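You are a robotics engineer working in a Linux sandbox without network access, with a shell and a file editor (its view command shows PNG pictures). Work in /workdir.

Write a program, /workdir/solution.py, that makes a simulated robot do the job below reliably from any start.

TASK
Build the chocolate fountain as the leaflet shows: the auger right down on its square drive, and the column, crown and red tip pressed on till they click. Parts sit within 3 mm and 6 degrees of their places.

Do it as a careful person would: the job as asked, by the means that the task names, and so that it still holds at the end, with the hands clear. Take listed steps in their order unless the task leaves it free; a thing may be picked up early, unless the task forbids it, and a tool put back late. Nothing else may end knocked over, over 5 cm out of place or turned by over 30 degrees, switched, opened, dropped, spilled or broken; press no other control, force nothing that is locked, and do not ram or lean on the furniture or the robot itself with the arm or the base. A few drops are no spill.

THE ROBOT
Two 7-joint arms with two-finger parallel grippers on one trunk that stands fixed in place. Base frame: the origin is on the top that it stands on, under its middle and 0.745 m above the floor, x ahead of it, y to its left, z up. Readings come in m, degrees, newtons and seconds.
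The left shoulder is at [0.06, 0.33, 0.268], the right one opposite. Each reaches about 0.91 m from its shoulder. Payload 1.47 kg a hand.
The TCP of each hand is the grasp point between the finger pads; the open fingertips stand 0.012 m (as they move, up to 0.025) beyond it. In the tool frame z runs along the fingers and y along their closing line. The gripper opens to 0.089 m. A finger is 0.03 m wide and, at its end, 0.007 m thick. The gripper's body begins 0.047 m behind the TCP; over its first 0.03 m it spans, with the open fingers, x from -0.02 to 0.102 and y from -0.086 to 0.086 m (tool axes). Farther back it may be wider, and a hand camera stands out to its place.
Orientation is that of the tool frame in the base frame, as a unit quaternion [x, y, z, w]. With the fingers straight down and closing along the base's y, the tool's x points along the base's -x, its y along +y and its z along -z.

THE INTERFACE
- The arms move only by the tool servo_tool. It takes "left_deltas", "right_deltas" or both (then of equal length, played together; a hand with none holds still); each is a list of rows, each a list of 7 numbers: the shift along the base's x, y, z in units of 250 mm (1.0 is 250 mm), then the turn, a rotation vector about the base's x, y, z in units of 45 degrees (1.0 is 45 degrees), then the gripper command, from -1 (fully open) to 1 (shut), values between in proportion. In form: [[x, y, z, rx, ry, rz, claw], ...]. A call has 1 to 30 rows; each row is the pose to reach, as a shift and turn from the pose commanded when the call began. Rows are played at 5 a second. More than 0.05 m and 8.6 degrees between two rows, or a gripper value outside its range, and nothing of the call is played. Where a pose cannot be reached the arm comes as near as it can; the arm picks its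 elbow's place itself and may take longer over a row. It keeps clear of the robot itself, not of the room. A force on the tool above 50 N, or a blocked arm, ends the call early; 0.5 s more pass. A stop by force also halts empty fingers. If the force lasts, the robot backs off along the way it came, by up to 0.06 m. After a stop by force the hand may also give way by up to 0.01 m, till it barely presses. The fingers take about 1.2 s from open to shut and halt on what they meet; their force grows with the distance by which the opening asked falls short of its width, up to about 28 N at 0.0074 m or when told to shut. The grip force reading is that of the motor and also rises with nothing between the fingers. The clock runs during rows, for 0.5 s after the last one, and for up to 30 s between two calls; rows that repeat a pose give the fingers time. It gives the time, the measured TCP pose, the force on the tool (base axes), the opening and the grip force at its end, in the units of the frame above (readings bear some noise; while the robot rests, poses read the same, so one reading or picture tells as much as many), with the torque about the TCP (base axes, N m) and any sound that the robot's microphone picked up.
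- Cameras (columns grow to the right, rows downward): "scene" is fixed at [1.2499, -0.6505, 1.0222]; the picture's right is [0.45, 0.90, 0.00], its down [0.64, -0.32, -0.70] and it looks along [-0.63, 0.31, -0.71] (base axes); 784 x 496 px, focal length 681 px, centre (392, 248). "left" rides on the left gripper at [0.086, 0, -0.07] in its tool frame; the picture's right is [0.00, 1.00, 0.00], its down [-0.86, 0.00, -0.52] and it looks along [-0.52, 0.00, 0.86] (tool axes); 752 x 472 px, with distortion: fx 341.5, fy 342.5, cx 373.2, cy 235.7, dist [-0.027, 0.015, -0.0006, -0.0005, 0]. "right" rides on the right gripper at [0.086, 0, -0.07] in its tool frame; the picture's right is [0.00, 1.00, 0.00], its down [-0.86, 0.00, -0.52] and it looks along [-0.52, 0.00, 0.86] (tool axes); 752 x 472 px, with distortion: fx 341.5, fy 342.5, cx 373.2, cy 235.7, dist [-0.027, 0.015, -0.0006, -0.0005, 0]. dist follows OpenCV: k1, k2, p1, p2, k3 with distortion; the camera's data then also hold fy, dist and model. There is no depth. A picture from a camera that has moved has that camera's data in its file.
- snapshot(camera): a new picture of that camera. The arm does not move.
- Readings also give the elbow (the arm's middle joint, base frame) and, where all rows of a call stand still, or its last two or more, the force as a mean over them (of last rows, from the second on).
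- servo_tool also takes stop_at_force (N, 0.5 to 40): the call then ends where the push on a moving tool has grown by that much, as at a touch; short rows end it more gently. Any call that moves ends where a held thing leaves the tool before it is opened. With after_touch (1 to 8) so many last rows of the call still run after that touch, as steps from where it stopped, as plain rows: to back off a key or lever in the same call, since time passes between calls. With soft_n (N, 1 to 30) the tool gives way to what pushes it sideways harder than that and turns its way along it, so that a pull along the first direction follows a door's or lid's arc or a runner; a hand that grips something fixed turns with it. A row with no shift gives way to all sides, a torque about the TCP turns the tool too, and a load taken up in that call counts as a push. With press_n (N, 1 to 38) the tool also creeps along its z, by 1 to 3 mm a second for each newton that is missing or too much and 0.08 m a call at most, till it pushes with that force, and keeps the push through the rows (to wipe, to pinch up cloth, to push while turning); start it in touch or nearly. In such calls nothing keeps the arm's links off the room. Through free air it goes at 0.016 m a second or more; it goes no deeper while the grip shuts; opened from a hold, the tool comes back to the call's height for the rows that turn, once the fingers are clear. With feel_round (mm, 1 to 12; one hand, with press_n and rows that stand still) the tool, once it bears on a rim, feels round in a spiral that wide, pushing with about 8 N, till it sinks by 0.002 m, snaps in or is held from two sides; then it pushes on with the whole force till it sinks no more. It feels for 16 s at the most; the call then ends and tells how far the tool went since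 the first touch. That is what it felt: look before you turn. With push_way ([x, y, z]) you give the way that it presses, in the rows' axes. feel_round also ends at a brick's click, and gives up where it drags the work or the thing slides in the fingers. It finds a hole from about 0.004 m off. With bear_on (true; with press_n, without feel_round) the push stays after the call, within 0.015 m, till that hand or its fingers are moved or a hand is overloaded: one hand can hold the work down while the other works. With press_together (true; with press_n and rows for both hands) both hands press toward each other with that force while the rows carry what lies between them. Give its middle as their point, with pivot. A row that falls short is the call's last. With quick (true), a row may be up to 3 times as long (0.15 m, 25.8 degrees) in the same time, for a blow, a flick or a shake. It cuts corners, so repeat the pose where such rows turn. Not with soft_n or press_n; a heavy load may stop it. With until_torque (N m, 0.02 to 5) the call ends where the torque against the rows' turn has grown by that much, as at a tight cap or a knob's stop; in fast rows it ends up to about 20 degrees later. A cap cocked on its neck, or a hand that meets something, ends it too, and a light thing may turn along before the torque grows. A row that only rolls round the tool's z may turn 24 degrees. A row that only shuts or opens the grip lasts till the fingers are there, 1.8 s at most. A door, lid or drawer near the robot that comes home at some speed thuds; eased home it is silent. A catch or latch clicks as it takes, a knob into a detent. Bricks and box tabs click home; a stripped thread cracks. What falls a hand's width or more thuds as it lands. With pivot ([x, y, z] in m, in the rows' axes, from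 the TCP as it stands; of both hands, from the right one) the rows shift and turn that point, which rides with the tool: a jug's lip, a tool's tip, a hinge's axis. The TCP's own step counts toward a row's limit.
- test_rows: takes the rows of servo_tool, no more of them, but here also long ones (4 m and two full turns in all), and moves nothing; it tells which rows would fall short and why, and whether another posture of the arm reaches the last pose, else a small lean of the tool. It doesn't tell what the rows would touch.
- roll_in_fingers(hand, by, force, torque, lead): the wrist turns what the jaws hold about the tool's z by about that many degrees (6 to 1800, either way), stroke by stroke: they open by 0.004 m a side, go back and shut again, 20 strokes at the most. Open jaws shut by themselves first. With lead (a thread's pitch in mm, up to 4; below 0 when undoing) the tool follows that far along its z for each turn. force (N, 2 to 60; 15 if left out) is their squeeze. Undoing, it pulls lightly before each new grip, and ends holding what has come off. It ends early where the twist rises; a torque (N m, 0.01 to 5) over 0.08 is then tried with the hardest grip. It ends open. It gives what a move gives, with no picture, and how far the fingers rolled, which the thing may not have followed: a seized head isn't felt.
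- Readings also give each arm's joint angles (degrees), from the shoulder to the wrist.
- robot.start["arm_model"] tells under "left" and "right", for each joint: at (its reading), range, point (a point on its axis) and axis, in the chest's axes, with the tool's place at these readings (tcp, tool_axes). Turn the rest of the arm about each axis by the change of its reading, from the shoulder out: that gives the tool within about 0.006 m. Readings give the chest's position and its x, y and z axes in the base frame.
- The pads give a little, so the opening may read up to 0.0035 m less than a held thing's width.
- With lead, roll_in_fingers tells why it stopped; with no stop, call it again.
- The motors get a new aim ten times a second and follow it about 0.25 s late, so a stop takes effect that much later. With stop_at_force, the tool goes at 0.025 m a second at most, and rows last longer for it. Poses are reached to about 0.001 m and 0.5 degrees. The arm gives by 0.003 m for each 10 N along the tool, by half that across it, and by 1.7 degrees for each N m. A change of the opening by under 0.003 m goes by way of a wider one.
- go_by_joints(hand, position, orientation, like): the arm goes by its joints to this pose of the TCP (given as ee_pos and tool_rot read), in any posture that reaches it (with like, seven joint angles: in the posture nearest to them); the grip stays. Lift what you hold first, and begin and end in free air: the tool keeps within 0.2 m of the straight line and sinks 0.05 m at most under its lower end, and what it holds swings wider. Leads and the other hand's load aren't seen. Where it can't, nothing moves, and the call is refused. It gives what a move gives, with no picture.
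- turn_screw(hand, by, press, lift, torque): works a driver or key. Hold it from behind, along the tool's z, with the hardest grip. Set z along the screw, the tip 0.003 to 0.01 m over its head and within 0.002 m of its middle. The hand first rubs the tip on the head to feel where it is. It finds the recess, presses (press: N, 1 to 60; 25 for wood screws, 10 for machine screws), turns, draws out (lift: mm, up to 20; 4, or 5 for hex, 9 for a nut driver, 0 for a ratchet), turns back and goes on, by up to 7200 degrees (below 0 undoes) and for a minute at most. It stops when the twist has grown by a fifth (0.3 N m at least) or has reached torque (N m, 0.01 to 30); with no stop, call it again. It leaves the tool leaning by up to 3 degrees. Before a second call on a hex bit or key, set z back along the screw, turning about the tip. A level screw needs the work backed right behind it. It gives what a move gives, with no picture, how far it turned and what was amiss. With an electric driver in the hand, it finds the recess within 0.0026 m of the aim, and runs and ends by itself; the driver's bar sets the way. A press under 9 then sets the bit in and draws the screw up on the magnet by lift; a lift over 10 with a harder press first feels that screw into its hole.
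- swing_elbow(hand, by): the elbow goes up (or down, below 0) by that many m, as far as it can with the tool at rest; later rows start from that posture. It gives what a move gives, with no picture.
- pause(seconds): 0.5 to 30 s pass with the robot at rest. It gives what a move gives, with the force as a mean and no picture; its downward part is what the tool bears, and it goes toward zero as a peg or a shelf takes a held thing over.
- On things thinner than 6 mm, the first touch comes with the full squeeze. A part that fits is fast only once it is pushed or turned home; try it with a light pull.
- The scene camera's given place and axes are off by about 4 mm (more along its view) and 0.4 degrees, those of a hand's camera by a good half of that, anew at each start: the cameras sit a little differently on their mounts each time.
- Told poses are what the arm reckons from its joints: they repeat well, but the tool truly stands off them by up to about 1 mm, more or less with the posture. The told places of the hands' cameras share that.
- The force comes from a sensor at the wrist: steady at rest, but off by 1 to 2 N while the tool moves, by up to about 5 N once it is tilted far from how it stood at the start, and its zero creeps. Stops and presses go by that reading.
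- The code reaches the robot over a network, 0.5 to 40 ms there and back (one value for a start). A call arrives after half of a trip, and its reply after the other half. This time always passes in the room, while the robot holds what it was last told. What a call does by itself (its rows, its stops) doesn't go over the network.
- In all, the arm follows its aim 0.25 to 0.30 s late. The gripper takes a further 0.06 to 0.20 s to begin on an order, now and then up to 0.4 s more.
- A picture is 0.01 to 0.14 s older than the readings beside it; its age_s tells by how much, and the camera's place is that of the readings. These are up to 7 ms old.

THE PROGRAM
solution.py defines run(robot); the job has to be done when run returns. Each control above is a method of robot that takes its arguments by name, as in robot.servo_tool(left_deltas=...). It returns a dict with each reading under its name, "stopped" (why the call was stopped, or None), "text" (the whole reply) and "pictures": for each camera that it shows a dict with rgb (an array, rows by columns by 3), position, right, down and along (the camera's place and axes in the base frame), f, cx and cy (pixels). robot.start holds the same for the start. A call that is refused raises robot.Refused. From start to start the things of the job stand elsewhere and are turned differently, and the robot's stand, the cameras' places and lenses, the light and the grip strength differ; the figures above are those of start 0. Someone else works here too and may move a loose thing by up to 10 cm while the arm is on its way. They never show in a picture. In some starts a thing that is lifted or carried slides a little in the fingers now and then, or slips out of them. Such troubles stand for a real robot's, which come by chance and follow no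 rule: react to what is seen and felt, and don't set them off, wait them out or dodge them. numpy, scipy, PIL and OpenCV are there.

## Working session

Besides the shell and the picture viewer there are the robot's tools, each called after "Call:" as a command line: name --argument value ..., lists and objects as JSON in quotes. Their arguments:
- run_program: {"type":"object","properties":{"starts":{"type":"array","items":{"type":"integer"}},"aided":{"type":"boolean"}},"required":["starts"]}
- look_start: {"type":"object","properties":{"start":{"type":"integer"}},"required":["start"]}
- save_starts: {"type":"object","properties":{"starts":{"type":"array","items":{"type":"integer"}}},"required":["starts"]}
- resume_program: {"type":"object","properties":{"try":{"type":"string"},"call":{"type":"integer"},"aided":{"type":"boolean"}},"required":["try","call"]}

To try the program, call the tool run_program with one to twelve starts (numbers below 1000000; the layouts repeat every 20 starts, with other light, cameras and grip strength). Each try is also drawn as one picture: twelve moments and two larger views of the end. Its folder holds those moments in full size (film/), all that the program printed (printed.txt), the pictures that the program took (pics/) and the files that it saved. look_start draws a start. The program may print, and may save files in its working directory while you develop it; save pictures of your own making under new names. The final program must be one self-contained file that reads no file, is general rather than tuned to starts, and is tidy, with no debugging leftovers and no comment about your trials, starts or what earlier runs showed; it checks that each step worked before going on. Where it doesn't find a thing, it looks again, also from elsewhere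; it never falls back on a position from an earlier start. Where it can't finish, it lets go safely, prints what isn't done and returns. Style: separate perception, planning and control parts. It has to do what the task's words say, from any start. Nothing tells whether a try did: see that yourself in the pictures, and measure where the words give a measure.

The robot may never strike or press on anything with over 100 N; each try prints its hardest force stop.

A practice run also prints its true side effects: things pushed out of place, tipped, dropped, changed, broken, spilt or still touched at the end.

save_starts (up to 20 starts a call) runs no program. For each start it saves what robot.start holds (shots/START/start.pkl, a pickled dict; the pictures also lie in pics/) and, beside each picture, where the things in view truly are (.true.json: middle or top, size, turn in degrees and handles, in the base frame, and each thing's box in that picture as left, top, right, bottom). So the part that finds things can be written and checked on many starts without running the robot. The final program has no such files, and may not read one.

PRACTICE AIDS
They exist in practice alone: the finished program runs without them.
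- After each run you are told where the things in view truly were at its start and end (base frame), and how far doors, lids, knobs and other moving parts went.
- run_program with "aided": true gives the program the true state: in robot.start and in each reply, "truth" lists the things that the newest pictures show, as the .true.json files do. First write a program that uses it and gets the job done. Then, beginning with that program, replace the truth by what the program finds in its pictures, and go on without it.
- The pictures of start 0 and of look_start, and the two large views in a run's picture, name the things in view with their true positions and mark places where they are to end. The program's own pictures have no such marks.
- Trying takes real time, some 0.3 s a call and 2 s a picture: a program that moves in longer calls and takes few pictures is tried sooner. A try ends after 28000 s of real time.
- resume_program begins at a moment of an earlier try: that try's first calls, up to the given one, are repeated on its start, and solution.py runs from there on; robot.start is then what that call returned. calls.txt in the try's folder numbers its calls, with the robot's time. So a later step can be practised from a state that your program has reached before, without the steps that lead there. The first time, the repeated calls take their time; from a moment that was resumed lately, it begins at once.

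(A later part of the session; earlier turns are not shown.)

```bash
cd /workdir && cat src/b_perception.py
```

```text
# ======================================================================================================
# Perception
# ======================================================================================================

class Mount:
    """How the hand camera truly sits against its told place: a shift and a turn in the camera's axes."""

    def __init__(self):
        self.error = np.zeros(6)


class View:
    """A picture of the hand camera, rid of distortion, with the tool's pose and opening at the time."""

    def __init__(self, picture, tool, opening, mount):
        self.tool, self.opening, self.mount = tool, opening, mount
        self.focal = np.array([picture['f'], picture.get('fy', picture['f'])])
        self.centre = np.array([picture['cx'], picture['cy']])
        self.told_at = np.array(picture['position'], float)
        self.told_axes = Rotation.from_matrix(np.array([picture[k] for k in ('right', 'down', 'along')]).T).as_matrix()
        self.size = np.array(picture['rgb'].shape[1::-1])
        lens = np.array([[self.focal[0], 0, self.centre[0]], [0, self.focal[1], self.centre[1]], [0, 0, 1]])
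        maps = cv2.initUndistortRectifyMap(lens, np.array(picture.get('dist', np.zeros(5)), float), None, lens,
                                           tuple(map(int, self.size)), cv2.CV_32FC1)
        self.rgb = cv2.remap(np.float32(picture['rgb']), *maps, cv2.INTER_CUBIC, borderMode=cv2.BORDER_REPLICATE)
        self.rgb = cv2.GaussianBlur(self.rgb.clip(0, 255), (0, 0), 0.6)
        self.tone = 30 * (self.rgb + 4) ** 0.6 / 3.5
        self.grains = {}
        self.place()
        self.fingers = np.zeros(self.rgb.shape[:2], np.uint8)
        for corners in finger_links(opening):
            hull = cv2.convexHull(np.int32(self.project(tool.outward(corners)).clip(-3000, 3000)))
            cv2.fillConvexPoly(self.fingers, hull, 1)
        self.fingers = cv2.dilate(self.fingers, np.ones((7, 7))) > 0

    def place(self):
        """Sets the camera's place and axes from what is known of its mount."""
        self.at = self.told_at + self.told_axes @ self.mount.error[:3]
        self.axes = self.told_axes @ turn(self.mount.error[3:])

    def project(self, points):
        local = (points - self.at) @ self.axes
        return local[..., :2] / np.maximum(local[..., 2:], 0.005) * self.focal + self.centre

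    def index(self, pixels):
        whole = np.clip(pixels + 0.5, 0, self.size - 1).astype(np.int32)
        return whole[..., 1], whole[..., 0]

    def shows(self, points, pixels):
        """Which points lie within the picture and not behind a finger."""
        within = ((pixels > 4) & (pixels < self.size - 5)).all(-1)
        between = np.abs((points - self.tool.at) @ self.tool.axes[:, 1]) < self.opening / 2 + 1.5 * MM
        return within & (between | ~self.fingers[self.index(pixels)])

    def agreement(self, pixels, normals, blur):
        """Near 1 where an edge with this normal passes the pixel, near -1 where one crosses it, else 0."""
        if blur not in self.grains:
            dx, dy = (cv2.Scharr(self.tone, cv2.CV_32F, *order) / 32 for order in ((1, 0), (0, 1)))
            xx, yy, xy = (cv2.GaussianBlur((a * b).sum(2), (0, 0), blur) for a, b in ((dx, dx), (dy, dy), (dx, dy)))
            self.grains[blur] = np.dstack([xx - yy, 2 * xy]) / (xx + yy + 6.0 ** 2)[..., None]
        grain = self.grains[blur][self.index(pixels)]
        x, y = normals[..., 0], normals[..., 1]
        return grain[..., 0] * (x * x - y * y) + grain[..., 1] * 2 * x * y

    def nearest_edges(self, pixels, normals, reach):
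        """Along each normal: how far off the most likely edge lies (pixels), and its strength."""
        steps = np.arange(-reach - 1, reach + 1.01, 0.5)
        tangents = normals[:, ::-1] * [1, -1]
        line = pixels[:, None] + normals[:, None] * steps[:, None]
        colours = sum(cv2.remap(self.rgb, np.float32(line + side * tangents[:, None]), None, cv2.INTER_CUBIC,
                                borderMode=cv2.BORDER_REPLICATE) for side in (-1.2, 0, 1.2)) / 3
        gain = 5 * (colours.mean((1, 2))[:, None] + 4) ** -0.4
        slope, steps = gain * np.linalg.norm(colours[:, 2:] - colours[:, :-2], axis=2), steps[2:-2]
        before, here, after = slope[:, :-2], slope[:, 1:-1], slope[:, 2:]
        merit = (here >= before) * (here >= after) * np.sqrt(here) * np.exp(-0.5 * (steps / (0.7 * reach)) ** 2)
        best = np.arange(len(pixels)), merit.argmax(1)
        fine = (before[best] - after[best]) / (before[best] - 2 * here[best] + after[best] - 1e-6)
        return steps[best[1]] + 0.25 * fine.clip(-1, 1), here[best] * (merit[best] > 0)


def hidden_by(thing, points, eye):
    """Which points the thing hides from the eye."""
    start, ray = points - thing.foot, unit(eye - points)
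    z0, dz = start @ thing.axis, ray @ thing.axis
    start, ray = start - z0[:, None] * thing.axis, ray - dz[:, None] * thing.axis
    rr, rs, ss, z0, dz = (v[:, None] for v in ((ray * ray).sum(1), (ray * start).sum(1), (start * start).sum(1), z0, dz))
    corner, side, (nr, nz) = thing.shape.section, thing.shape.sides, thing.shape.normals.T
    gap = nr * corner[:, 0] + nz * (corner[:, 1] - z0)
    a, b, c = nr ** 2 * rr - (nz * dz) ** 2, nr ** 2 * rs + gap * nz * dz, nr ** 2 * ss - gap ** 2
    root = np.sqrt(np.maximum(b * b - a * c, 0))
    way = np.stack([-b - root, -b + root]) / np.where(np.abs(a) < 1e-14, 1e-14, a)
    r = np.sqrt(np.maximum(rr * way ** 2 + 2 * rs * way + ss, 0)) - corner[:, 0]
    z = z0 + dz * way - corner[:, 1]
    along = (r * side[:, 0] + z * side[:, 1]) / (side ** 2).sum(1)
    hit = (np.abs(r * nr + z * nz) < 1e-6) & (along >= 0) & (along <= 1) & (way > 0.8 * MM)
    return hit.any((0, 2))


class Contour(NamedTuple):
    """Points on a thing's visible creases and outline, their pixels and the normals there, and their weights."""
    points: np.ndarray
    pixels: np.ndarray
    normals: np.ndarray
    weights: np.ndarray


def outline(shape, distance, height, spacing):
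    """Points and tangents on the creases and the outline of a shape, for an eye this far along x and this high."""
    points, tangents = [], []
    for k, (r, z) in enumerate(shape.section):
        angle = np.linspace(0, 2 * np.pi, int(np.clip(2 * np.pi * r / spacing, 14, 100)), endpoint=False)
        facing = np.c_[distance * np.cos(angle) - r, np.full(len(angle), height - z)] @ shape.normals[[k - 1, k]].T
        convex = shape.sides[k] @ shape.normals[k - 1] < 0
        angle = angle[(facing.max(1) > 0) if k in shape.creases else (facing.prod(1) < 0) & convex & (r > 0)]
        points.append(np.c_[r * np.cos(angle), r * np.sin(angle), np.full(len(angle), z)])
        tangents.append(np.c_[-np.sin(angle), np.cos(angle), 0 * angle])
    for (r0, z0), (r1, z1) in zip(shape.section[:-1], shape.section[1:]):
        cosine = (r0 + (r1 - r0) * (height - z0) / (z1 - z0)) / distance if z1 - z0 > 2.9 * MM else 1
        if abs(cosine) < 0.9:
            count = int(np.clip(np.hypot(r1 - r0, z1 - z0) / spacing, 2, 40))
            share = (np.arange(count)[:, None] + 1) / (count + 1)
            for sine in np.sqrt(1 - cosine ** 2) * np.array([-1, 1]):
                low, high = (np.array([(r + 1e-5) * cosine, (r + 1e-5) * sine, z]) for r, z in ((r0, z0), (r1, z1)))
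                points.append(low + share * (high - low))
                tangents.append(np.tile(unit(high - low), (count, 1)))
    return np.vstack(points), np.vstack(tangents)


def contour(thing, view, others=()):
    """The thing's contour in the view. Points that crowd together in the picture share their weight."""
    toward = view.at - thing.foot
    height = toward @ thing.axis
    first = unit(toward - height * thing.axis + 1e-9 * across(thing.axis)[0])
    axes = np.array([first, np.cross(thing.axis, first), thing.axis])
    points, tangents = outline(thing.shape, max(toward @ first, 1e-6), height,
                               4 * length(view.at - thing.middle) / view.focal[0])
    points, tangents = thing.foot + points @ axes, tangents @ axes
    seen = view.shows(points, view.project(points))
    if thing.shape is BASE:
        seen &= points[:, 2] > thing.foot[2] + 52 * MM
    sight = unit(thing.middle - view.at)
    for other in (thing, *others):
        reach = sum(np.hypot(t.shape.radius, t.shape.height / 2) for t in (thing, other))
        if seen.any() and length(np.cross(other.middle - view.at, sight)) < reach:
            seen[seen] = ~hidden_by(other, points[seen], view.at)
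    points, pixels = points[seen], view.project(points[seen])
    normals = unit(view.project(points + 1e-4 * tangents[seen]) - pixels)[:, ::-1] * [1, -1]
    return Contour(points, pixels, normals, 1 / np.exp(-cdist(pixels, pixels, 'sqeuclidean') / 7).sum(1))


def evidence(thing, view, others=()):
    """How much of the thing's contour lies on edges, and how much of it there is, by the points' weights."""
    seen = contour(thing, view, others)
    return seen.weights @ view.agreement(seen.pixels, seen.normals, 0.7), seen.weights.sum()


def support(thing, views, others=()):
    """How well the pictures bear the thing out, from about 0 to 1; too little of it in view counts as 0."""
    on_edges, whole = np.transpose([evidence(thing, view, others) for view in views])
    share = np.minimum(1, 50 / (whole + 1e-6))
    return share @ on_edges / (share @ whole + 5)


CHANCE = 0.25


def closeness(thing, view, others):
    """A sharper measure than support: counts the contour's points that lie right on an edge against the others."""
    _, pixels, normals, weights = contour(thing, view, others)
    if not len(pixels):
        return 0.0
    miss, _ = view.nearest_edges(pixels, normals, 2)
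    return weights @ (view.agreement(pixels, normals, 0.7).clip(0) * np.exp(-0.5 * (miss / 0.7) ** 2) - CHANCE)


def edge_terms(thing, view, others, reach):
    """Misses of the thing's contour in one view, their weights, and how they change with thing and camera."""
    points, pixels, normals, weights = contour(thing, view, others)
    if len(points) < 6:
        return np.zeros(0), np.zeros(0), np.zeros((0, 5)), np.zeros((0, 6))
    miss, strength = view.nearest_edges(pixels, normals, reach)
    local = (points - view.at) @ view.axes
    pull = normals * view.focal / local[:, 2:]
    pull = np.c_[pull, -(pull * local[:, :2]).sum(1) / local[:, 2]]
    world = pull @ view.axes.T
    by_thing = np.c_[world, np.cross(points - thing.middle, world) @ np.transpose(across(thing.axis))]
    by_camera = -np.c_[pull, np.cross(local, pull)]
    weight = strength ** 2 / (strength ** 2 + 6.0 ** 2) * weights * min(1, 50 / weights.sum()) / 0.6 ** 2
    return miss, weight, by_thing, by_camera


@dataclass(frozen=True)
class Belief:
    """Where a thing is thought to be: the spread of its middle along three axes, and of its tilt."""
    thing: Thing
    spread: tuple = (10 * MM, 10 * MM, 1.5 * MM)
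    tilt: float = 3.0
    axes: np.ndarray = field(default_factory=lambda: np.eye(3))

    def terms(self, thing):
        stiffness = np.zeros((5, 5))
        stiffness[:3, :3] = self.axes @ np.diag(1 / np.square(self.spread)) @ self.axes.T
        stiffness[3:, 3:] = np.eye(2) / np.radians(self.tilt) ** 2
        off = np.r_[self.thing.middle - thing.middle, across(thing.axis) @ np.cross(thing.axis, self.thing.axis)]
        return stiffness, stiffness @ off


def fit(beliefs, views, others=(), reaches=(5, 3, 2, 1.5, 1.5), start=None, mount=None, as_one=False):
    """Moves the things till their contours lie on edges, or only shifts them as one. A mount is put right as well."""
    things = list(start or [belief.thing for belief in beliefs])
    count = 5 * len(things)
    free = np.vstack([np.eye(5, 3)] * len(things) + [np.zeros((6, 3))]) if as_one else np.eye(count + 6)
    mount_stiffness = np.diag(1 / np.square([3 * MM] * 3 + [np.radians(0.3)] * 3))
    for reach in reaches:
        blocks = [(i, *edge_terms(thing, view, [*things[:i], *things[i + 1:], *others], reach))
                  for i, thing in enumerate(things) for view in views]
        miss, weight = (np.concatenate([block[k] for block in blocks]) for k in (1, 2))
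        slopes = np.vstack([np.c_[np.zeros((len(a), 5 * i)), a, np.zeros((len(a), count - 5 * i - 5)), b * bool(mount)]
                            for i, _, _, a, b in blocks])
        stiffness, pull = np.zeros((count + 6, count + 6)), np.zeros(count + 6)
        for i, (belief, thing) in enumerate(zip(beliefs, things)):
            stiffness[5 * i:5 * i + 5, 5 * i:5 * i + 5], pull[5 * i:5 * i + 5] = belief.terms(thing)
        stiffness[count:, count:] = mount_stiffness
        if mount:
            pull[count:] = -mount_stiffness @ mount.error
        step = np.zeros(count + 6)
        for scale in reach * np.array([0.6, 0.4, 0.25, 0.25]):
            weighted = slopes.T * (weight / (1 + ((miss - slopes @ step) / scale) ** 2))
            step = free @ np.linalg.solve(free.T @ (weighted @ slopes + stiffness) @ free, free.T @ (weighted @ miss + pull))
        for i, (thing, change) in enumerate(zip(things, step[:count].reshape(-1, 5))):
            axis = turn(change[3:] @ across(thing.axis)) @ thing.axis
            things[i] = Thing(thing.shape, thing.middle + change[:3] - axis * thing.shape.height / 2, axis)
        if mount:
            mount.error = mount.error + step[count:]
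            for view in views:
                view.place()
    return [replace(thing, support=support(thing, views, [*things[:i], *things[i + 1:], *others]))
            for i, thing in enumerate(things)]
```

```bash
cd /workdir && sed -n 1,420p src/b_perception2.py
```

```text
def locate(belief, views, others=(), tries=3):
    """The best fit within the belief's spread: tries many places roughly, then fits the likeliest."""
    thing, count = belief.thing, 2500
    draws = np.random.default_rng(0).normal(size=(count, 5)) * np.linspace(0, 1.6, count)[:, None]
    shifts = (draws[:, :3] * belief.spread) @ belief.axes.T
    turns = turn(np.radians(belief.tilt) * draws[:, 3:] @ across(thing.axis))
    marks, weight = np.zeros(count), 6
    for view in views:
        points, _, normals, weights = contour(thing, view, others)
        some = slice(None, None, len(points) // 90 + 1)
        moved = (points[some] - thing.middle) @ turns.transpose(0, 2, 1) + (thing.middle + shifts)[:, None]
        marks += view.agreement(view.project(moved), normals[some], 1.5) @ weights[some]
        weight += weights[some].sum()
    marks = marks / weight - 0.005 * (draws ** 2).sum(1)
    pixel = min(length(view.at - thing.middle) / view.focal[0] for view in views)
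    found = []
    for k in peaks(marks, shifts, 3 * pixel, tries):
        axis = turns[k] @ thing.axis
        start = Thing(thing.shape, thing.middle + shifts[k] - axis * thing.shape.height / 2, axis)
        found += fit([belief], views, others, reaches=(4, 3, 2, 1.5), start=[start])
    return max(found, key=lambda other: other.support)


def peaks(marks, places, apart, count):
    """The indices of the best marks whose places lie apart."""
    marks, best = marks.copy(), []
    while len(best) < count and np.isfinite(marks).any():
        best.append(int(marks.argmax()))
        marks[np.linalg.norm(places - places[best[-1]], axis=1) < apart] = -np.inf
    return best


def colour_of(thing, views, others=()):
    """The median colour of the thing's visible faces."""
    section, axes = thing.shape.section, np.array([*across(thing.axis), thing.axis])
    angles = np.linspace(0, 2 * np.pi, 12, endpoint=False)
    points = thing.foot + np.array([(r * np.cos(a), r * np.sin(a), z) for a in angles
                                    for r, z in (section[1:] + section[:-1]) / 2]) @ axes
    colours = [np.zeros((0, 3))]
    for view in views:
        pixels = view.project(points)
        seen = view.shows(points, pixels)
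        for other in (thing, *others):
            seen &= ~hidden_by(other, points, view.at)
        colours.append(view.rgb[view.index(pixels[seen])])
    colours = np.vstack(colours)
    return np.median(colours, 0) if len(colours) else np.ones(3)


def ground_grid(low, high, step):
    x, y = np.meshgrid(np.arange(low[0], high[0], step), np.arange(low[1], high[1], step))
    return np.dstack([x, y, 0 * x])


WORKSPACE = np.array([[0.08, -0.45], [1.0, 0.07]])
CELL = 2 * MM
FALLEN = 34


class Board:
    """The blue board on the table."""
    HEIGHT = 10 * MM

    def __init__(self, centre, heading, size):
        self.centre, self.half = np.r_[centre, 0.0], np.array(size) / 2
        self.axes = np.array([level(heading), level(heading + 90)])

    def beyond(self, points):
        """How far the points lie outside of the board's outline (below 0 within it), and which way is out."""
        local = (points - self.centre) @ self.axes.T
        over = np.abs(local) - self.half
        out = np.where(over.max(-1, keepdims=True) > 0, np.maximum(over, 0), over >= over.max(-1, keepdims=True))
        distance = np.linalg.norm(np.maximum(over, 0), axis=-1) + np.minimum(over.max(-1), 0)
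        return distance, unit(out * np.sign(local)) @ self.axes

    def above(self, points):
        """How far the points are from the board and the table."""
        beyond, over = self.beyond(points)[0], points[..., 2] - self.HEIGHT
        return np.minimum(np.where(beyond > 0, np.hypot(beyond, np.maximum(over, 0)), over), points[..., 2])

    def rim(self):
        """Points along its upper and its lower edge."""
        points = self.centre + along_outline(self.half * [(1, 1), (1, -1), (-1, -1), (-1, 1)], MM) @ self.axes
        return np.vstack([points, points + self.HEIGHT * UP])

    def resting(self, shape, places):
        """The feet and axes with which the shape may rest at these places: flat, or leaning on the edge."""
        (beyond, out), radius, doubt = self.beyond(places), shape.foot_radius, 4 * MM
        feet = np.vstack([places[beyond < doubt] + UP * self.HEIGHT, places[beyond > radius - doubt]])
        axes = np.tile(UP, (len(feet), 1))
        if radius > 0.4 * shape.height + self.HEIGHT:
            leans = (beyond > -doubt) & (beyond < radius + doubt)
            sine = self.HEIGHT / (radius + 1.05 * beyond[leans, None].clip(0, radius))
            feet = np.vstack([feet, places[leans] + UP * radius * sine])
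            axes = np.vstack([axes, out[leans] * sine + UP * np.sqrt(1 - sine ** 2)])
        return feet, axes


def scan(shape, feet, axes, views, others=(), blur=1.5):
    """For each foot and axis: how well the shape's top circles there lie on edges in the pictures."""
    angles = np.linspace(0, 2 * np.pi, 18, endpoint=False)[:, None]
    marks, weights = np.zeros(len(feet)), np.full(len(feet), 0.5)
    alive = np.arange(len(feet))
    for done, (r, z) in enumerate(shape.top[::-1]):
        first, second = across(axes[alive])
        centres = feet[alive] + z * axes[alive]
        points = np.float32(centres[:, None] + r * (first[:, None] * np.cos(angles) + second[:, None] * np.sin(angles)))
        for view in views:
            pixels = view.project(points)
            seen = view.shows(points, pixels)
            for other in others:
                seen &= ~hidden_by(other, centres, view.at)[:, None]
            normals = unit(np.roll(pixels, 1, 1) - np.roll(pixels, -1, 1))[..., ::-1] * [1, -1]
            marks[alive] += (view.agreement(pixels, normals, blur) * seen).mean(1)
            weights[alive] += seen.mean(1)
        alive = np.argsort(-marks / weights)[:max(len(feet) // 10, 500)] if not done else alive
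    return np.where(np.isin(np.arange(len(feet)), alive), marks / weights, -1.0)


def warmth_map(places, views, base):
    """How red against blue the ground looks at these places in each view; nan where it doesn't show."""
    layers = []
    for view in views:
        points = places.reshape(-1, 3)
        pixels = view.project(points)
        red, _, blue = view.rgb[view.index(pixels)].T
        seen = view.shows(points, pixels) & ~hidden_by(base, points, view.at)
        layers.append(np.where(seen, (red - blue) / (red + blue + 10), np.nan).reshape(places.shape[:2]))
    return np.array(layers)


def find_base(views, mount):
    """Finds the bowl, and sets the camera's mount right by it."""
    feet = ground_grid(*WORKSPACE, 6 * MM).reshape(-1, 3) + UP * Board.HEIGHT
    marks = scan(BASE, feet, np.tile(UP, (len(feet), 1)), views, blur=2.5)
    belief = Belief(Thing(BASE, feet[marks.argmax()]), (20 * MM, 20 * MM, 0.3 * MM), 0.1)
    return fit([belief], views, reaches=(9, 7, 5, 3, 2, 1.5), mount=mount)[0]


class Leaflet:
    """The leaflet on its easel, given by the middle and the heading of its bottom edge."""
    WIDTH, DEPTH, HEIGHT, LEAN = 0.42, 0.2, 0.27, np.radians(26)

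    def __init__(self, front, heading):
        self.front, self.axes = np.r_[front, 0.0], np.array([level(heading), level(heading + 90), UP])

    def face(self):
        """Points all over its face."""
        along, up = np.mgrid[-self.WIDTH / 2:self.WIDTH / 2:20j, -0.005:self.HEIGHT:20j].reshape(2, -1)
        return self.front + np.c_[along, up * np.tan(self.LEAN), up] @ self.axes

    def beyond(self, points):
        along, back, up = np.moveaxis((points - self.front) @ self.axes.T, -1, 0)
        return np.max([np.abs(along) - self.WIDTH / 2, up * np.sin(self.LEAN) - back * np.cos(self.LEAN),
                       back - self.DEPTH, up - self.HEIGHT], 0)


def find_board(places, blue, base):
    """The rectangle round the blue patch on which the bowl stands."""
    from_base = np.linalg.norm(places[..., :2] - base.foot[:2], axis=2)
    mask = cv2.morphologyEx(np.uint8(blue | (from_base < BASE.radius)), cv2.MORPH_OPEN, np.ones((9, 9)))
    labels = cv2.connectedComponents(mask)[1]
    patch = places[labels == labels.flat[from_base.argmin()]]
    heading = cv2.minAreaRect(np.float32(patch[:, :2]))[2]
    axes = np.array([level(heading), level(heading + 90)])
    local, sides = patch @ axes.T, []
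    for k in (0, 1):
        strip = np.round(local[:, 1 - k] / 0.01)
        ends = np.array([(local[strip == s, k].min(), local[strip == s, k].max()) for s in np.unique(strip)])
        sides.append((np.percentile(ends[:, 0], 30) - CELL, np.percentile(ends[:, 1], 70) + CELL))
    return Board((np.mean(sides, 1) @ axes)[:2], heading, np.ptp(sides, axis=1))


def find_leaflet(places, covered, board):
    """The edge of the leaflet's width behind the board where the wood ends."""
    behind = (board.beyond(places)[0] > 0) & (places[..., 1] > board.centre[1])
    cover = np.float32(np.where(behind, binary_fill_holes(covered & behind) - 0.5, 0))
    offsets, best = ground_grid((-0.28, -0.12), (0.28, 0.12), CELL), []
    for heading in np.arange(-20, 20.1, 0.5):
        along, back = offsets @ level(heading), offsets @ level(heading + 90)
        near = (np.abs(along) < Leaflet.WIDTH / 2 + 0.06) & (back > -0.016) & (back < 0.03)
        pattern = near * np.where((np.abs(along) < Leaflet.WIDTH / 2) & (back > 0), 1, -1)
        match = cv2.filter2D(cover, -1, np.float32(pattern), borderType=cv2.BORDER_CONSTANT)
        best.append((match.max(), heading, match.argmax()))
    _, heading, cell = max(best)
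    return Leaflet(places.reshape(-1, 3)[cell, :2], heading)


def find_ground(views, base):
    """Finds the board and the leaflet by how the ground's colour lies between the board's blue and the wood."""
    places = ground_grid((0.0, -0.55), (1.15, 0.2), CELL)
    warmth = np.sort(warmth_map(places + UP * Board.HEIGHT, views, base), 0)
    on_board = np.take_along_axis(warmth, np.maximum(np.isfinite(warmth).sum(0) - 1, 0)[None] // 2, 0)[0]
    on_table = np.fmax.reduce(warmth_map(places + UP * 4 * MM, views, base))
    from_base = np.linalg.norm(places[..., :2] - base.foot[:2], axis=2)
    blue, wood = np.nanpercentile(on_board[from_base < 0.16], 35), np.nanpercentile(on_board[from_base < 0.45], 85)
    board = find_board(places, on_board < blue + 0.2 * (wood - blue), base)
    return board, find_leaflet(places, on_table < blue + 0.6 * (wood - blue), board)


def apart(a, b):
    """The level distance between two things' middles."""
    return length((a.middle - b.middle)[:2])


def overlap(a, b):
    return apart(a, b) < a.shape.foot_radius + b.shape.foot_radius - 5 * MM


REDNESS = {'steel': (0, 1.35), 'white': (0, 1.35), 'brown': (1.12, 9), 'copper': (1.4, 9), 'red': (2.2, 99)}


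def auger_in(cup, views, others):
    return locate(Belief(Thing(AUGER, cup.foot), (1.5 * MM, 1.5 * MM, 1 * MM), 2), views, [*others, cup])


def convincing(thing, views, others=()):
    """Whether the edges and the colour are those of such a thing."""
    if thing.support < thing.shape.proof:
        return False
    if thing.shape is CUP:
        return auger_in(thing, views, others).support > AUGER.proof
    red, green, _ = colour_of(thing, views, others)
    low, high = REDNESS[thing.shape.colour]
    return low < red / max(green, 1) < high


def resting_belief(thing, spread=10 * MM):
    if thing.shape is AUGER:
        return Belief(thing, (spread / 2, spread / 2, 0.7 * MM), 2)
    flat = thing.tilt < 4
    return Belief(thing, (spread, spread, (0.7 if flat else 2) * MM), 1 if flat else 5)


def settled(thing):
    """The thing set exactly upright on the board or the table, if it is nearly so."""
    level_under = Board.HEIGHT * (thing.foot[2] > Board.HEIGHT / 2)
    if thing.shape is AUGER or thing.tilt > 4 or abs(thing.foot[2] - level_under) > 4 * MM:
        return thing
    return replace(thing, foot=np.r_[thing.middle[:2], level_under], axis=UP)


def calibrate(things, views, mount):
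    """Fits the things and the camera's mount together; the known heights of flat things fix the distances."""
    things = [settled(thing) for thing in things]
    beliefs = [Belief(thing, (5 * MM, 5 * MM, 0.2 * MM), 0.2) if thing.tilt == 0 else resting_belief(thing)
               for thing in things]
    return [settled(thing) for thing in fit(beliefs, views, reaches=(3, 2, 1.5), mount=mount)]


def centred(held):
    """A part (in the tool's frame) as the closing fingers leave it: midway between them and square to them."""
    at_pads, axis = held.point(-held.foot @ held.axis) * [1, 0, 1], unit(held.axis * [1, 0, 1])
    return replace(held, foot=at_pads + (held.foot @ held.axis) * axis, axis=axis)


def find_near_in_hand(held, view, others):
    """Where a part sits between the fingers (in the tool's frame), given where it sat before.

    It counts as slid between the pads, or turned about the line through them, only if it shows clearly better so.
    """
    was, line, grip_height = held.outward(view.tool), view.tool.axes[:, 1], 10 * MM - held.foot @ held.axis
    pads, whole = was.point(grip_height), max(contour(was, view, others).weights.sum(), 20)
    sight = unit(pads - view.at)
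    axes = np.array([sight, line, np.cross(sight, line)]).T
    shifts = np.mgrid[-4:4.1:1.33, -1.8:1.9:0.6, -5:5.1:0.5].reshape(3, -1).T * MM @ axes.T

    def unlikelihood(shift, angle):
        return 0.006 * (np.linalg.norm(shift, axis=-1) / MM + angle)

    def mark(seen):
        moved = unlikelihood(seen.point(grip_height) - pads, angle_between(seen.axis, was.axis))
        return closeness(seen, view, others) / whole - moved

    offers = []
    for angle in np.arange(-15, 15.1, 1.5):
        turned = was.turned(turn(np.radians(angle) * line), pads)
        points, _, normals, weights = contour(turned, view, others)
        some = slice(None, None, len(points) // 100 + 1)
        marks = (view.agreement(view.project(points[some] + shifts[:, None]), normals[some], 1.0) - CHANCE) @ weights[some]
        marks = marks * some.step / whole - unlikelihood(shifts, abs(angle))
        offers.append((marks.max() + (angle == 0), turned.shifted(shifts[marks.argmax()])))
    starts = [thing for _, thing in sorted(offers, key=lambda offer: -offer[0])[:6]]
    slid = max((fit([Belief(start, (1 * MM,) * 3, 0.7)], [view], others, (2.5, 1.5, 1.5))[0] for start in starts), key=mark)
    as_it_was = Belief(was, (1 * MM, 1 * MM, 0.35 * MM), 0.4, np.array([np.cross(was.axis, line), line, was.axis]).T)
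    same = max((fit([as_it_was], [view], others, (2.5, 1.5, 1.5), [start])[0] for start in (was, starts[0])), key=mark)
    return (slid if mark(slid) > mark(same) + 0.03 else same).inward(view.tool)


def find_in_hand(held, view, others):
    """Where a part sits between the fingers. If it shows poorly where it was, it is sought further round about."""
    seen = find_near_in_hand(held, view, others)
    if seen.support > held.shape.proof + 0.08:
        return seen
    pads = held.point(10 * MM - held.foot @ held.axis)
    starts = [held.shifted(9 * MM * np.array(way)) for way in ((1, 0, 0), (-1, 0, 0), (0, 0, 1), (0, 0, -1))]
    starts += [held.turned(turn([0, np.radians(angle), 0]), pads) for angle in (-25, 25)]
    further = max((find_near_in_hand(start, view, others) for start in starts), key=lambda thing: thing.support)
    return further if further.support > seen.support + 0.12 else seen


def find_fountain(parts, view, others):
    """How far the fountain's top shows away from where it was thought to be, and how well it shows.

    Lower parts count only as far as the upper ones show too little.
    """
    rigid = sorted((part for part in parts if part.shape is not AUGER), key=lambda part: -part.point(part.shape.height)[2])
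    shown = [contour(part, view, [*(other for other in parts if other is not part), *others]).weights.sum() for part in rigid]
    used = [part for part, before in zip(rigid, np.cumsum([0, *shown])) if before < 45]
    if sum(shown) < 10:
        return np.zeros(3), 1.0
    lead, spread = used[np.argmax(shown[:len(used)])], np.array([3, 3, 0.7]) * MM
    rough = locate(Belief(lead, spread, 0.1), [view], [*others, *(part for part in parts if part is not lead)])
    beliefs = [Belief(part, spread * np.sqrt(len(used)), 0.1) for part in used]
    fine = fit(beliefs, [view], [*others, *(part for part in parts if part not in used)], reaches=(2, 1.5, 1.5),
               start=[part.shifted(rough.middle - lead.middle) for part in used], as_one=True)
    return fine[0].middle - used[0].middle, rough.support


def candidates(shape, views, board, others, region, count):
    """Fits of the shape at the likeliest free places where it may rest within the region."""
    places = ground_grid(*region, 3 * MM).reshape(-1, 3)
    for other in others:
        if other.foot[2] < 0.05:
            gap = shape.foot_radius + other.shape.foot_radius - 5 * MM
            places = places[np.linalg.norm((places - other.middle)[:, :2], axis=1) > gap]
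    feet, axes = board.resting(shape, places)
    marks = scan(shape, feet, axes, views, [other for other in others if other.shape.height > 0.04])
    found = []
    for k in peaks(marks, feet, 8 * MM, count):
        found += fit([resting_belief(Thing(shape, feet[k], axes[k]))], views, others, reaches=(3, 2, 1.5))
    return found


def find_things(shapes, views, board, others, region=WORKSPACE):
    """Finds as many of these shapes as show. The surest claim their places first; the rest are sought anew."""
    found, missing = [], list(shapes)
    for _ in range(3):
        known = [*others, *found]
        offers = [thing for shape in dict.fromkeys(missing)
                  for thing in candidates(shape, views, board, known, region, 3 + 3 * missing.count(shape))]
        for thing in sorted(offers, key=lambda offer: -offer.support):
            around = [*others, *found]
            if thing.shape not in missing or thing.support < 0.25 or any(overlap(thing, other) for other in found):
                continue
            thing = max(thing, locate(resting_belief(thing, 4 * MM), views, around), key=lambda fitted: fitted.support)
            if thing.tilt < FALLEN and convincing(thing, views, around) and not any(overlap(thing, t) for t in found):
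                found.append(thing)
                missing.remove(thing.shape)
        if not missing or len(known) == len(others) + len(found):
            break
    return found


@lru_cache(maxsize=None)
def far_contours(shape, count=28):
    """For eyes 4 degrees apart, from below to above: as many points of the shape's contour, and their tangents."""
    thing, contours = Thing(shape, -UP * shape.height / 2), []
    for elevation in np.radians(np.linspace(-89.9, 89.9, 46)):
        eye = 0.4 * np.array([np.cos(elevation), 0, np.sin(elevation)])
        points, tangents = outline(shape, eye[0], eye[2] + shape.height / 2, 2 * MM)
        seen = np.flatnonzero(~hidden_by(thing, points + thing.foot, eye))
        points, tangents = points[seen] + thing.foot, tangents[seen]
        flat = np.cross(points, unit(eye))
        weights = np.cumsum(1 / np.exp(-cdist(flat, flat, 'sqeuclidean') / (3 * MM) ** 2).sum(1))
        some = np.searchsorted(weights, (np.arange(count) + 0.5) / count * weights[-1])
        contours.append(np.vstack([points[some], points[some] + 0.5 * MM * tangents[some]]))
    return np.float32(contours)


def free_depths(view, world):
    """For each pixel, how far the view is free of known things; 0 on their edges, the board's, the leaflet and the fingers."""
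    depths = np.full(view.fingers.shape, 9, np.float32)
    for thing in world.things:
        points = skin_points(thing, 1.5 * MM, int(4000 * thing.shape.radius))
        np.minimum.at(depths, view.index(view.project(points)), np.float32((points - view.at) @ view.axes[:, 2]))
    depths = cv2.morphologyEx(depths, cv2.MORPH_OPEN, np.ones((3, 3))) + 6 * MM
    for thing in world.things:
        for pixel in contour(thing, view, [other for other in world.things if other is not thing]).pixels:
            cv2.circle(depths, tuple(np.int32(pixel + 0.5).tolist()), 2, 0, -1)
    leaflet, edges = np.zeros((2, *depths.shape), np.uint8)
    face, rim = (np.int32(view.project(points[(points - view.at) @ view.axes[:, 2] > 0.02]))
                 for points in (world.leaflet.face(), world.board.rim()))
    if len(face):
        cv2.fillConvexPoly(leaflet, cv2.convexHull(face), 1)
    edges[view.index(rim)] = 1
    background = (cv2.dilate(leaflet, np.ones((11, 11))) | cv2.dilate(edges, np.ones((5, 5)))) > 0
    depths[view.fingers | background & (depths > 9)] = 0
    depths[:4] = depths[-4:] = depths[:, :4] = depths[:, -4:] = 0
    return depths


def colour_map(shape, view):
    """For each pixel, how much round about it has the shape's colour, from 0 to 1."""
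    (low, high), (red, green, blue) = REDNESS[shape.colour], np.moveaxis(view.rgb, 2, 0) + 1
    fits = (low * green < red) & (red < high * green)
    if shape.colour == 'brown':
        fits &= green < 0.6 * np.median(green[~view.fingers])
    if shape.colour == 'steel':
        fits &= red < 1.4 * blue
    return (2.5 * cv2.GaussianBlur(np.float32(fits), (0, 0), 2)).clip(0, 1)


def rough_marks(shape, middles, axes, views, maps, blur):
    """For each of many middles and axes: how well the shape's contour there lies on edges that nothing else explains."""
    marks, weights = np.zeros(len(middles)), np.full(len(middles), 0.8)
    for view, (free, coloured) in zip(views, maps):
        centres = view.project(middles)
        shown = np.flatnonzero(((centres > -30) & (centres < view.size + 30)).all(1))
        for some in np.array_split(shown, len(shown) // 2000 + 1):
            toward, axis = unit(view.at - middles[some]), axes[some]
            sine = (toward * axis).sum(1).clip(-1, 1)
            second = unit(np.cross(axis, toward))
            frames = np.float32(np.stack([np.cross(second, axis), second, axis], 1) @ view.axes)
            local = far_contours(shape)[np.int32(np.degrees(np.arcsin(sine)) / 4 + 23)] @ frames
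            local += np.float32((middles[some] - view.at) @ view.axes)[:, None]
            pixels, further = np.split(local[..., :2] / local[..., 2:] * np.float32(view.focal) + np.float32(view.centre), 2, 1)
            seen = local[:, :pixels.shape[1], 2] < free[view.index(pixels)]
            normals = unit(further - pixels)[..., ::-1] * np.float32([1, -1])
```

```bash
cd /workdir && sed -n 420,601p src/b_perception2.py; cat tmp/a4.py
```

```text
            normals = unit(further - pixels)[..., ::-1] * np.float32([1, -1])
            marks[some] += ((view.agreement(pixels, normals, blur) + 0.4 * (coloured[view.index(pixels)] - 1)) * seen).mean(1)
            weights[some] += seen.mean(1)
    return marks / weights


def resting_heights(shape, middles, axes, world, on_things):
    """How high the shape's middle is when it is let down on the ground, or also on the things that stand there."""
    low, cell = WORKSPACE[0] - 0.1, 4 * MM
    ground = Board.HEIGHT * (world.board.beyond(ground_grid(low, WORKSPACE[1] + 0.1, cell))[0] < 0).T

    def cells(points):
        return tuple(np.moveaxis(np.int32((points[..., :2] - low) / cell + 0.5).clip(0, np.array(ground.shape) - 1), -1, 0))

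    heights = np.array([ground, ground])
    for thing in world.things:
        skin = skin_points(thing, 3 * MM, int(2500 * thing.shape.radius))
        np.maximum.at(heights[1], cells(skin), skin[:, 2] * (thing.foot[2] < 0.03))
    skin, found = skin_points(Thing(shape, -UP * shape.height / 2), 0.04, 8), []
    for some in np.array_split(np.arange(len(middles)), len(middles) // 2000 + 1):
        points = middles[some, None] + skin @ np.stack([*across(axes[some]), axes[some]], 1)
        found.append((heights[(np.int32(on_things[some, None]), *cells(points))] - points[..., 2]).max(1))
    return np.concatenate(found)


def throws(shape, world, random, count=300000):
    """Random middles and axes with which a dropped shape may lie: in the open, at a thing, or up the fountain."""
    in_open, up_high = np.arange(count) < 0.4 * count, np.arange(count) > 0.92 * count
    places = np.array([thing.middle * [1, 1, 0] for thing in world.things])
    reach = np.array([(thing.shape.radius + np.hypot(shape.radius, shape.height / 2)) * (thing.foot[2] < 0.03)
                      for thing in world.things])
    near = random.choice(len(places), count, p=reach ** 3 / (reach ** 3).sum()) * ~up_high
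    out = np.where(up_high, 0.03 * random.random(count) ** 2, reach[near] * np.sqrt(random.random(count)))
    middles = places[near] + level(random.uniform(0, 360, count)) * out[:, None]
    middles[in_open, :2] = random.uniform(*WORKSPACE, (in_open.sum(), 2))
    tilts = np.pi * np.where(in_open | (random.random(count) < 0.4), random.choice([0, 0.5, 0.5, 0.5, 1], count),
                             random.random(count) ** 2)
    axes = level(random.uniform(0, 360, count)) * np.sin(tilts)[:, None] + UP * np.cos(tilts)[:, None]
    middles[:, 2] = resting_heights(shape, middles, axes, world, random.random(count) < 0.7)
    middles[up_high, 2] = random.uniform(0.06, 0.25, up_high.sum()) + shape.height / 2
    free = (distance_from(world.things, middles) > 4 * MM) & (world.leaflet.beyond(middles) > 0)
    return middles[free], axes[free]


def at_rest(thing, world, doubt):
    """Whether the thing touches the ground or another thing, and sinks into neither."""
    skin = skin_points(thing, 4 * MM, 24)
    to_things = distance_from(world.things, skin)
    return abs(min(world.board.above(skin).min(), to_things.min())) < doubt and (to_things < 1.5 * MM).mean() < 0.5


def likely_lies(shape, views, world):
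    """How the shape may lie, anywhere and anyhow: the best of many random tries climb to where they fit."""
    random, brood = np.random.default_rng(len(views)), 14
    maps = [(free_depths(view, world), colour_map(shape, view)) for view in views]
    middles, axes = throws(shape, world, random)
    marks = rough_marks(shape, middles, axes, views, maps, 2.5)
    for keep, step, blur in ((3000, 4, 2.5), (1500, 3, 2.5), (800, 2.5, 1.5), (500, 2, 1.5), (400, 1.5, 1.5), (300, 1, 1.0)):
        best = peaks_by_place(marks, middles, keep)
        draws = random.normal(size=(2, len(best), brood, 3)) * np.linspace(0, step * MM, brood)[:, None]
        middles = (middles[best, None] + draws[0]).reshape(-1, 3)
        axes = unit(axes[best, None] + draws[1] / max(shape.radius, shape.height / 2)).reshape(-1, 3)
        marks = rough_marks(shape, middles, axes, views, maps, blur)
        best = marks.reshape(-1, brood).argmax(1) + brood * np.arange(len(best))
        middles, axes, marks = middles[best], axes[best], marks[best]
    starts = [Thing(shape, middles[k] - axes[k] * shape.height / 2, axes[k])
              for k in peaks(marks, middles + axes * 0.01, 5 * MM, 40)]
    found = [fit([Belief(way_up, (5 * MM,) * 3, 10)], views, world.things, reaches=(4, 3, 2, 1.5))[0]
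             for start in [start for start in starts if at_rest(start, world, 9 * MM)][:6]
             for way_up in (start, start.upturned())]
    return [(thing, rough_marks(shape, thing.middle[None], thing.axis[None], views, maps, 1.0)[0]) for thing in found]


def peaks_by_place(marks, places, count):
    """The indices of the best marks, of which no more than a fifth lie in the same 4 cm square."""
    order = np.argsort(-marks)[:20 * count]
    squares = np.int32(places[order, :2] // 0.04) @ [1000, 1]
    grouped = np.argsort(squares, kind='stable')
    rank = np.arange(len(order)) - np.searchsorted(squares[grouped], squares[grouped])
    return order[np.sort(grouped[rank < count // 5])[:count]]


def find_fallen(shape, views, world):
    """Seeks a shape that has been dropped."""
    found = [(thing.support + mark, thing) for thing, mark in likely_lies(shape, views, world)
             if mark > 0.25 and thing.support + mark > 0.8 and at_rest(thing, world, 5 * MM)
             and convincing(thing, views, world.things)]
    return max(found, key=lambda offer: offer[0], default=(0, None))[1]


def streak_map(view):
    """For each pixel, how much it looks like a part of something slim and white, from 0 to 1."""
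    white = cv2.GaussianBlur(view.rgb.min(2), (0, 0), 1.2) + 10
    around = cv2.morphologyEx(white, cv2.MORPH_OPEN, cv2.getStructuringElement(cv2.MORPH_ELLIPSE, (31, 31)))
    return cv2.GaussianBlur((4 * (0.95 - around / white)).clip(0, 1), (0, 0), 1.5)


def streakiness(points, views, maps):
    """For each row of points: how slim and white they look in the views that show them."""
    marks, weights = 0.0, 1.0
    for view, (free, streaks) in zip(views, maps):
        index = view.index(view.project(points))
        seen = np.abs((points - view.at) @ view.axes[:, 2] - 0.02 - free[index] / 2) < free[index] / 2
        marks, weights = marks + (streaks[index] * seen).mean(-1), weights + seen.mean(-1)
    return marks / weights


def likely_augers(views, world):
    """How the auger may lie or stand: lines through slim white places, of which the best climb to where they fit."""
    random, maps = np.random.default_rng(0), [(free_depths(view, world), streak_map(view)) for view in views]
    shaft = np.linspace(-0.47, 0.47, 14)[:, None] * AUGER.height

    def judge(middles, axes):
        return streakiness(middles[..., None, :] + shaft * axes[..., None, :], views, maps)

    places = np.float32(ground_grid(*WORKSPACE, 6 * MM).reshape(-1, 1, 3) + np.arange(0.012, 0.32, 0.006)[:, None] * UP)
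    places = places.reshape(-1, 3)[np.argsort(-streakiness(places.reshape(-1, 1, 3), views, maps))[:1500]]
    pairs = np.argwhere(np.abs(cdist(places, places) - 0.08) < 0.04)
    first, second = places[pairs[random.integers(len(pairs), size=40000)].T]
    axes = unit(second - first)
    middles = (first + second) / 2 + axes * random.uniform(-0.05, 0.05, (len(axes), 1))
    best = peaks(judge(middles, axes), middles, 0.02, 12)
    middles, axes = middles[best], axes[best]
    for step in (4, 3, 2, 1.5, 1, 1):
        draws = random.normal(size=(3, len(best), 200, 3)) * np.linspace(0, step * MM, 200)[:, None]
        middles = middles[:, None] + draws[0] + 4 * draws[1, ..., :1] * axes[:, None]
        axes = unit(axes[:, None] + draws[2] / 0.06)
        picks = np.arange(len(best)), judge(middles, axes).argmax(1)
        middles, axes = middles[picks], axes[picks]
    found = []
    for k in peaks(judge(middles, axes), middles, 0.02, 3):
        for axis in (axes[k], -axes[k]):
            starts = [Thing(AUGER, middles[k] + axis * (slide * MM - AUGER.height / 2), axis) for slide in range(-24, 25, 6)]
            fits = [fit([Belief(start, (3 * MM,) * 3, 3)], views, world.things, reaches=(3, 2, 1.5))[0] for start in starts]
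            found += [(thing, judge(thing.middle, thing.axis)) for thing in fits]
    return found


def is_sure(thing):
    return thing.support > (AUGER.proof if thing.shape is AUGER else 0.53)


def still_missing(shapes, things):
    shapes = list(shapes)
    for thing in things:
        if thing.shape in shapes:
            shapes.remove(thing.shape)
    return shapes


def find_on_fountain(seated, views, others, proof):
    """Whether the part shows at its seat, or just above it."""
    seen = locate(Belief(seated, (1 * MM, 1 * MM, 3 * MM), 0.5), views, others)
    return seen.support > proof and apart(seen, seated) < 4 * MM and -4 * MM < seen.foot[2] - seated.foot[2] < 11 * MM


def find_standing(shapes, views, world):
    """Finds as many of these shapes as stand the right way up, the auger in its cup."""
    found = find_things([shape for shape in shapes if shape is not AUGER], views, world.board, world.things)
    around = [*world.things, *found]
    augers = [auger_in(cup, views, [thing for thing in around if thing is not cup])
              for cup in around if cup.shape is CUP and AUGER in shapes]
    return found + [auger for auger in augers if auger.support > AUGER.proof]


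def take_stock(parts, views, world):
    """Seeks these parts and the holders. Gives what lies about, and whether the next part is on the fountain already."""
    standing = find_standing(parts + still_missing([CUP, PEG], world.fixed), views, world)
    found = [thing for thing in standing if is_sure(thing) or thing.shape not in parts]
    missing, seated = still_missing(parts, found), world.seated(STEPS[world.done])
    in_place = seated.shape in missing and find_on_fountain(seated, views, world.things, 0.3 if seated.shape is AUGER else 0.45)
    if in_place:
        missing.remove(seated.shape)
        world = replace(world, done=world.done + 1)
    for shape in sorted(missing, key=lambda shape: -shape.radius * shape.height):
        doubtful = [thing for thing in standing if thing.shape is shape and not any(overlap(thing, other) for other in found)]
        fallen = find_fallen(shape, views, replace(world, loose=tuple(found)))
        if fallen and all(fallen.support > thing.support + 0.04 for thing in doubtful):
            found.append(fallen)
        else:
            found += doubtful[:1]
    return found, in_place
import sys; sys.path.insert(0,'/workdir/dev')
from u import *
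from multiprocessing import Pool
def one(a):
    run,which=a
    m=Mount(); V0=[vload(run,k,m)[0] for k in range(1,6)]; b=find_base(V0,m); board,leaf=find_ground(V0,b)
    W=[vload(run,n)[1]['who'][:6] in('survey','') for n in range(1,nviews(run)+1)]
    S=[i+1 for i in range(len(W)) if W[i] and (i==0 or not W[i-1])]; s=S[which]; e=s
    while e<=len(W) and W[e-1]: e+=1
    w,d=world_of(run,min(e,len(W))); w=replace(w,board=board,leaflet=leaf,loose=tuple(t for t in w.loose if t.shape is not AUGER) if '1000' not in run else ())
    VD=[vload(run,n) for n in range(s,s+5)]; V=[v for v,d in VD]; T=[t for v,d in VD for t in d['truth'] if t['name']=='white auger'][0]
    t0=time.time(); F=sorted(likely_augers(V,w),key=lambda x:-x[1]-x[0].support); out=['%s %d true %s t%d  %.0fs'%(run,s,T['centre'],T['tilt'],time.time()-t0)]; sh=[]
    for t,mk in F:
        if len(sh)<3 and all(length(t.middle-o.middle)>0.03 or t.axis@o.axis<0.9 for o in sh): sh.append(t); out.append('    e%s t%.0f s%.2f streak %.2f %s'%(np.round((t.middle-T['centre'])*1e3),t.tilt,t.support,mk,at_rest(t,w,5*MM)))
    cup=[t for t in w.fixed if t.shape is CUP][0]; t=auger_in(cup,V,[x for x in w.things if x is not cup]); maps=[(free_depths(v,w),streak_map(v)) for v in V]
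    out.append('    in cup s%.2f streak %.2f'%(t.support,streakiness(t.point(np.linspace(0.005,0.173,14)[:,None]),V,maps)))
    return '\n'.join(out)
with Pool(2) as p: print('\n'.join(p.map(one,[('015_start2025',1),('016_start2025',2),('016_start2023',1),('016_start2036',1),('013_start1000',-1),('016_start117',1),('016_start2036',0),('016_start2025',1)],1)))
```

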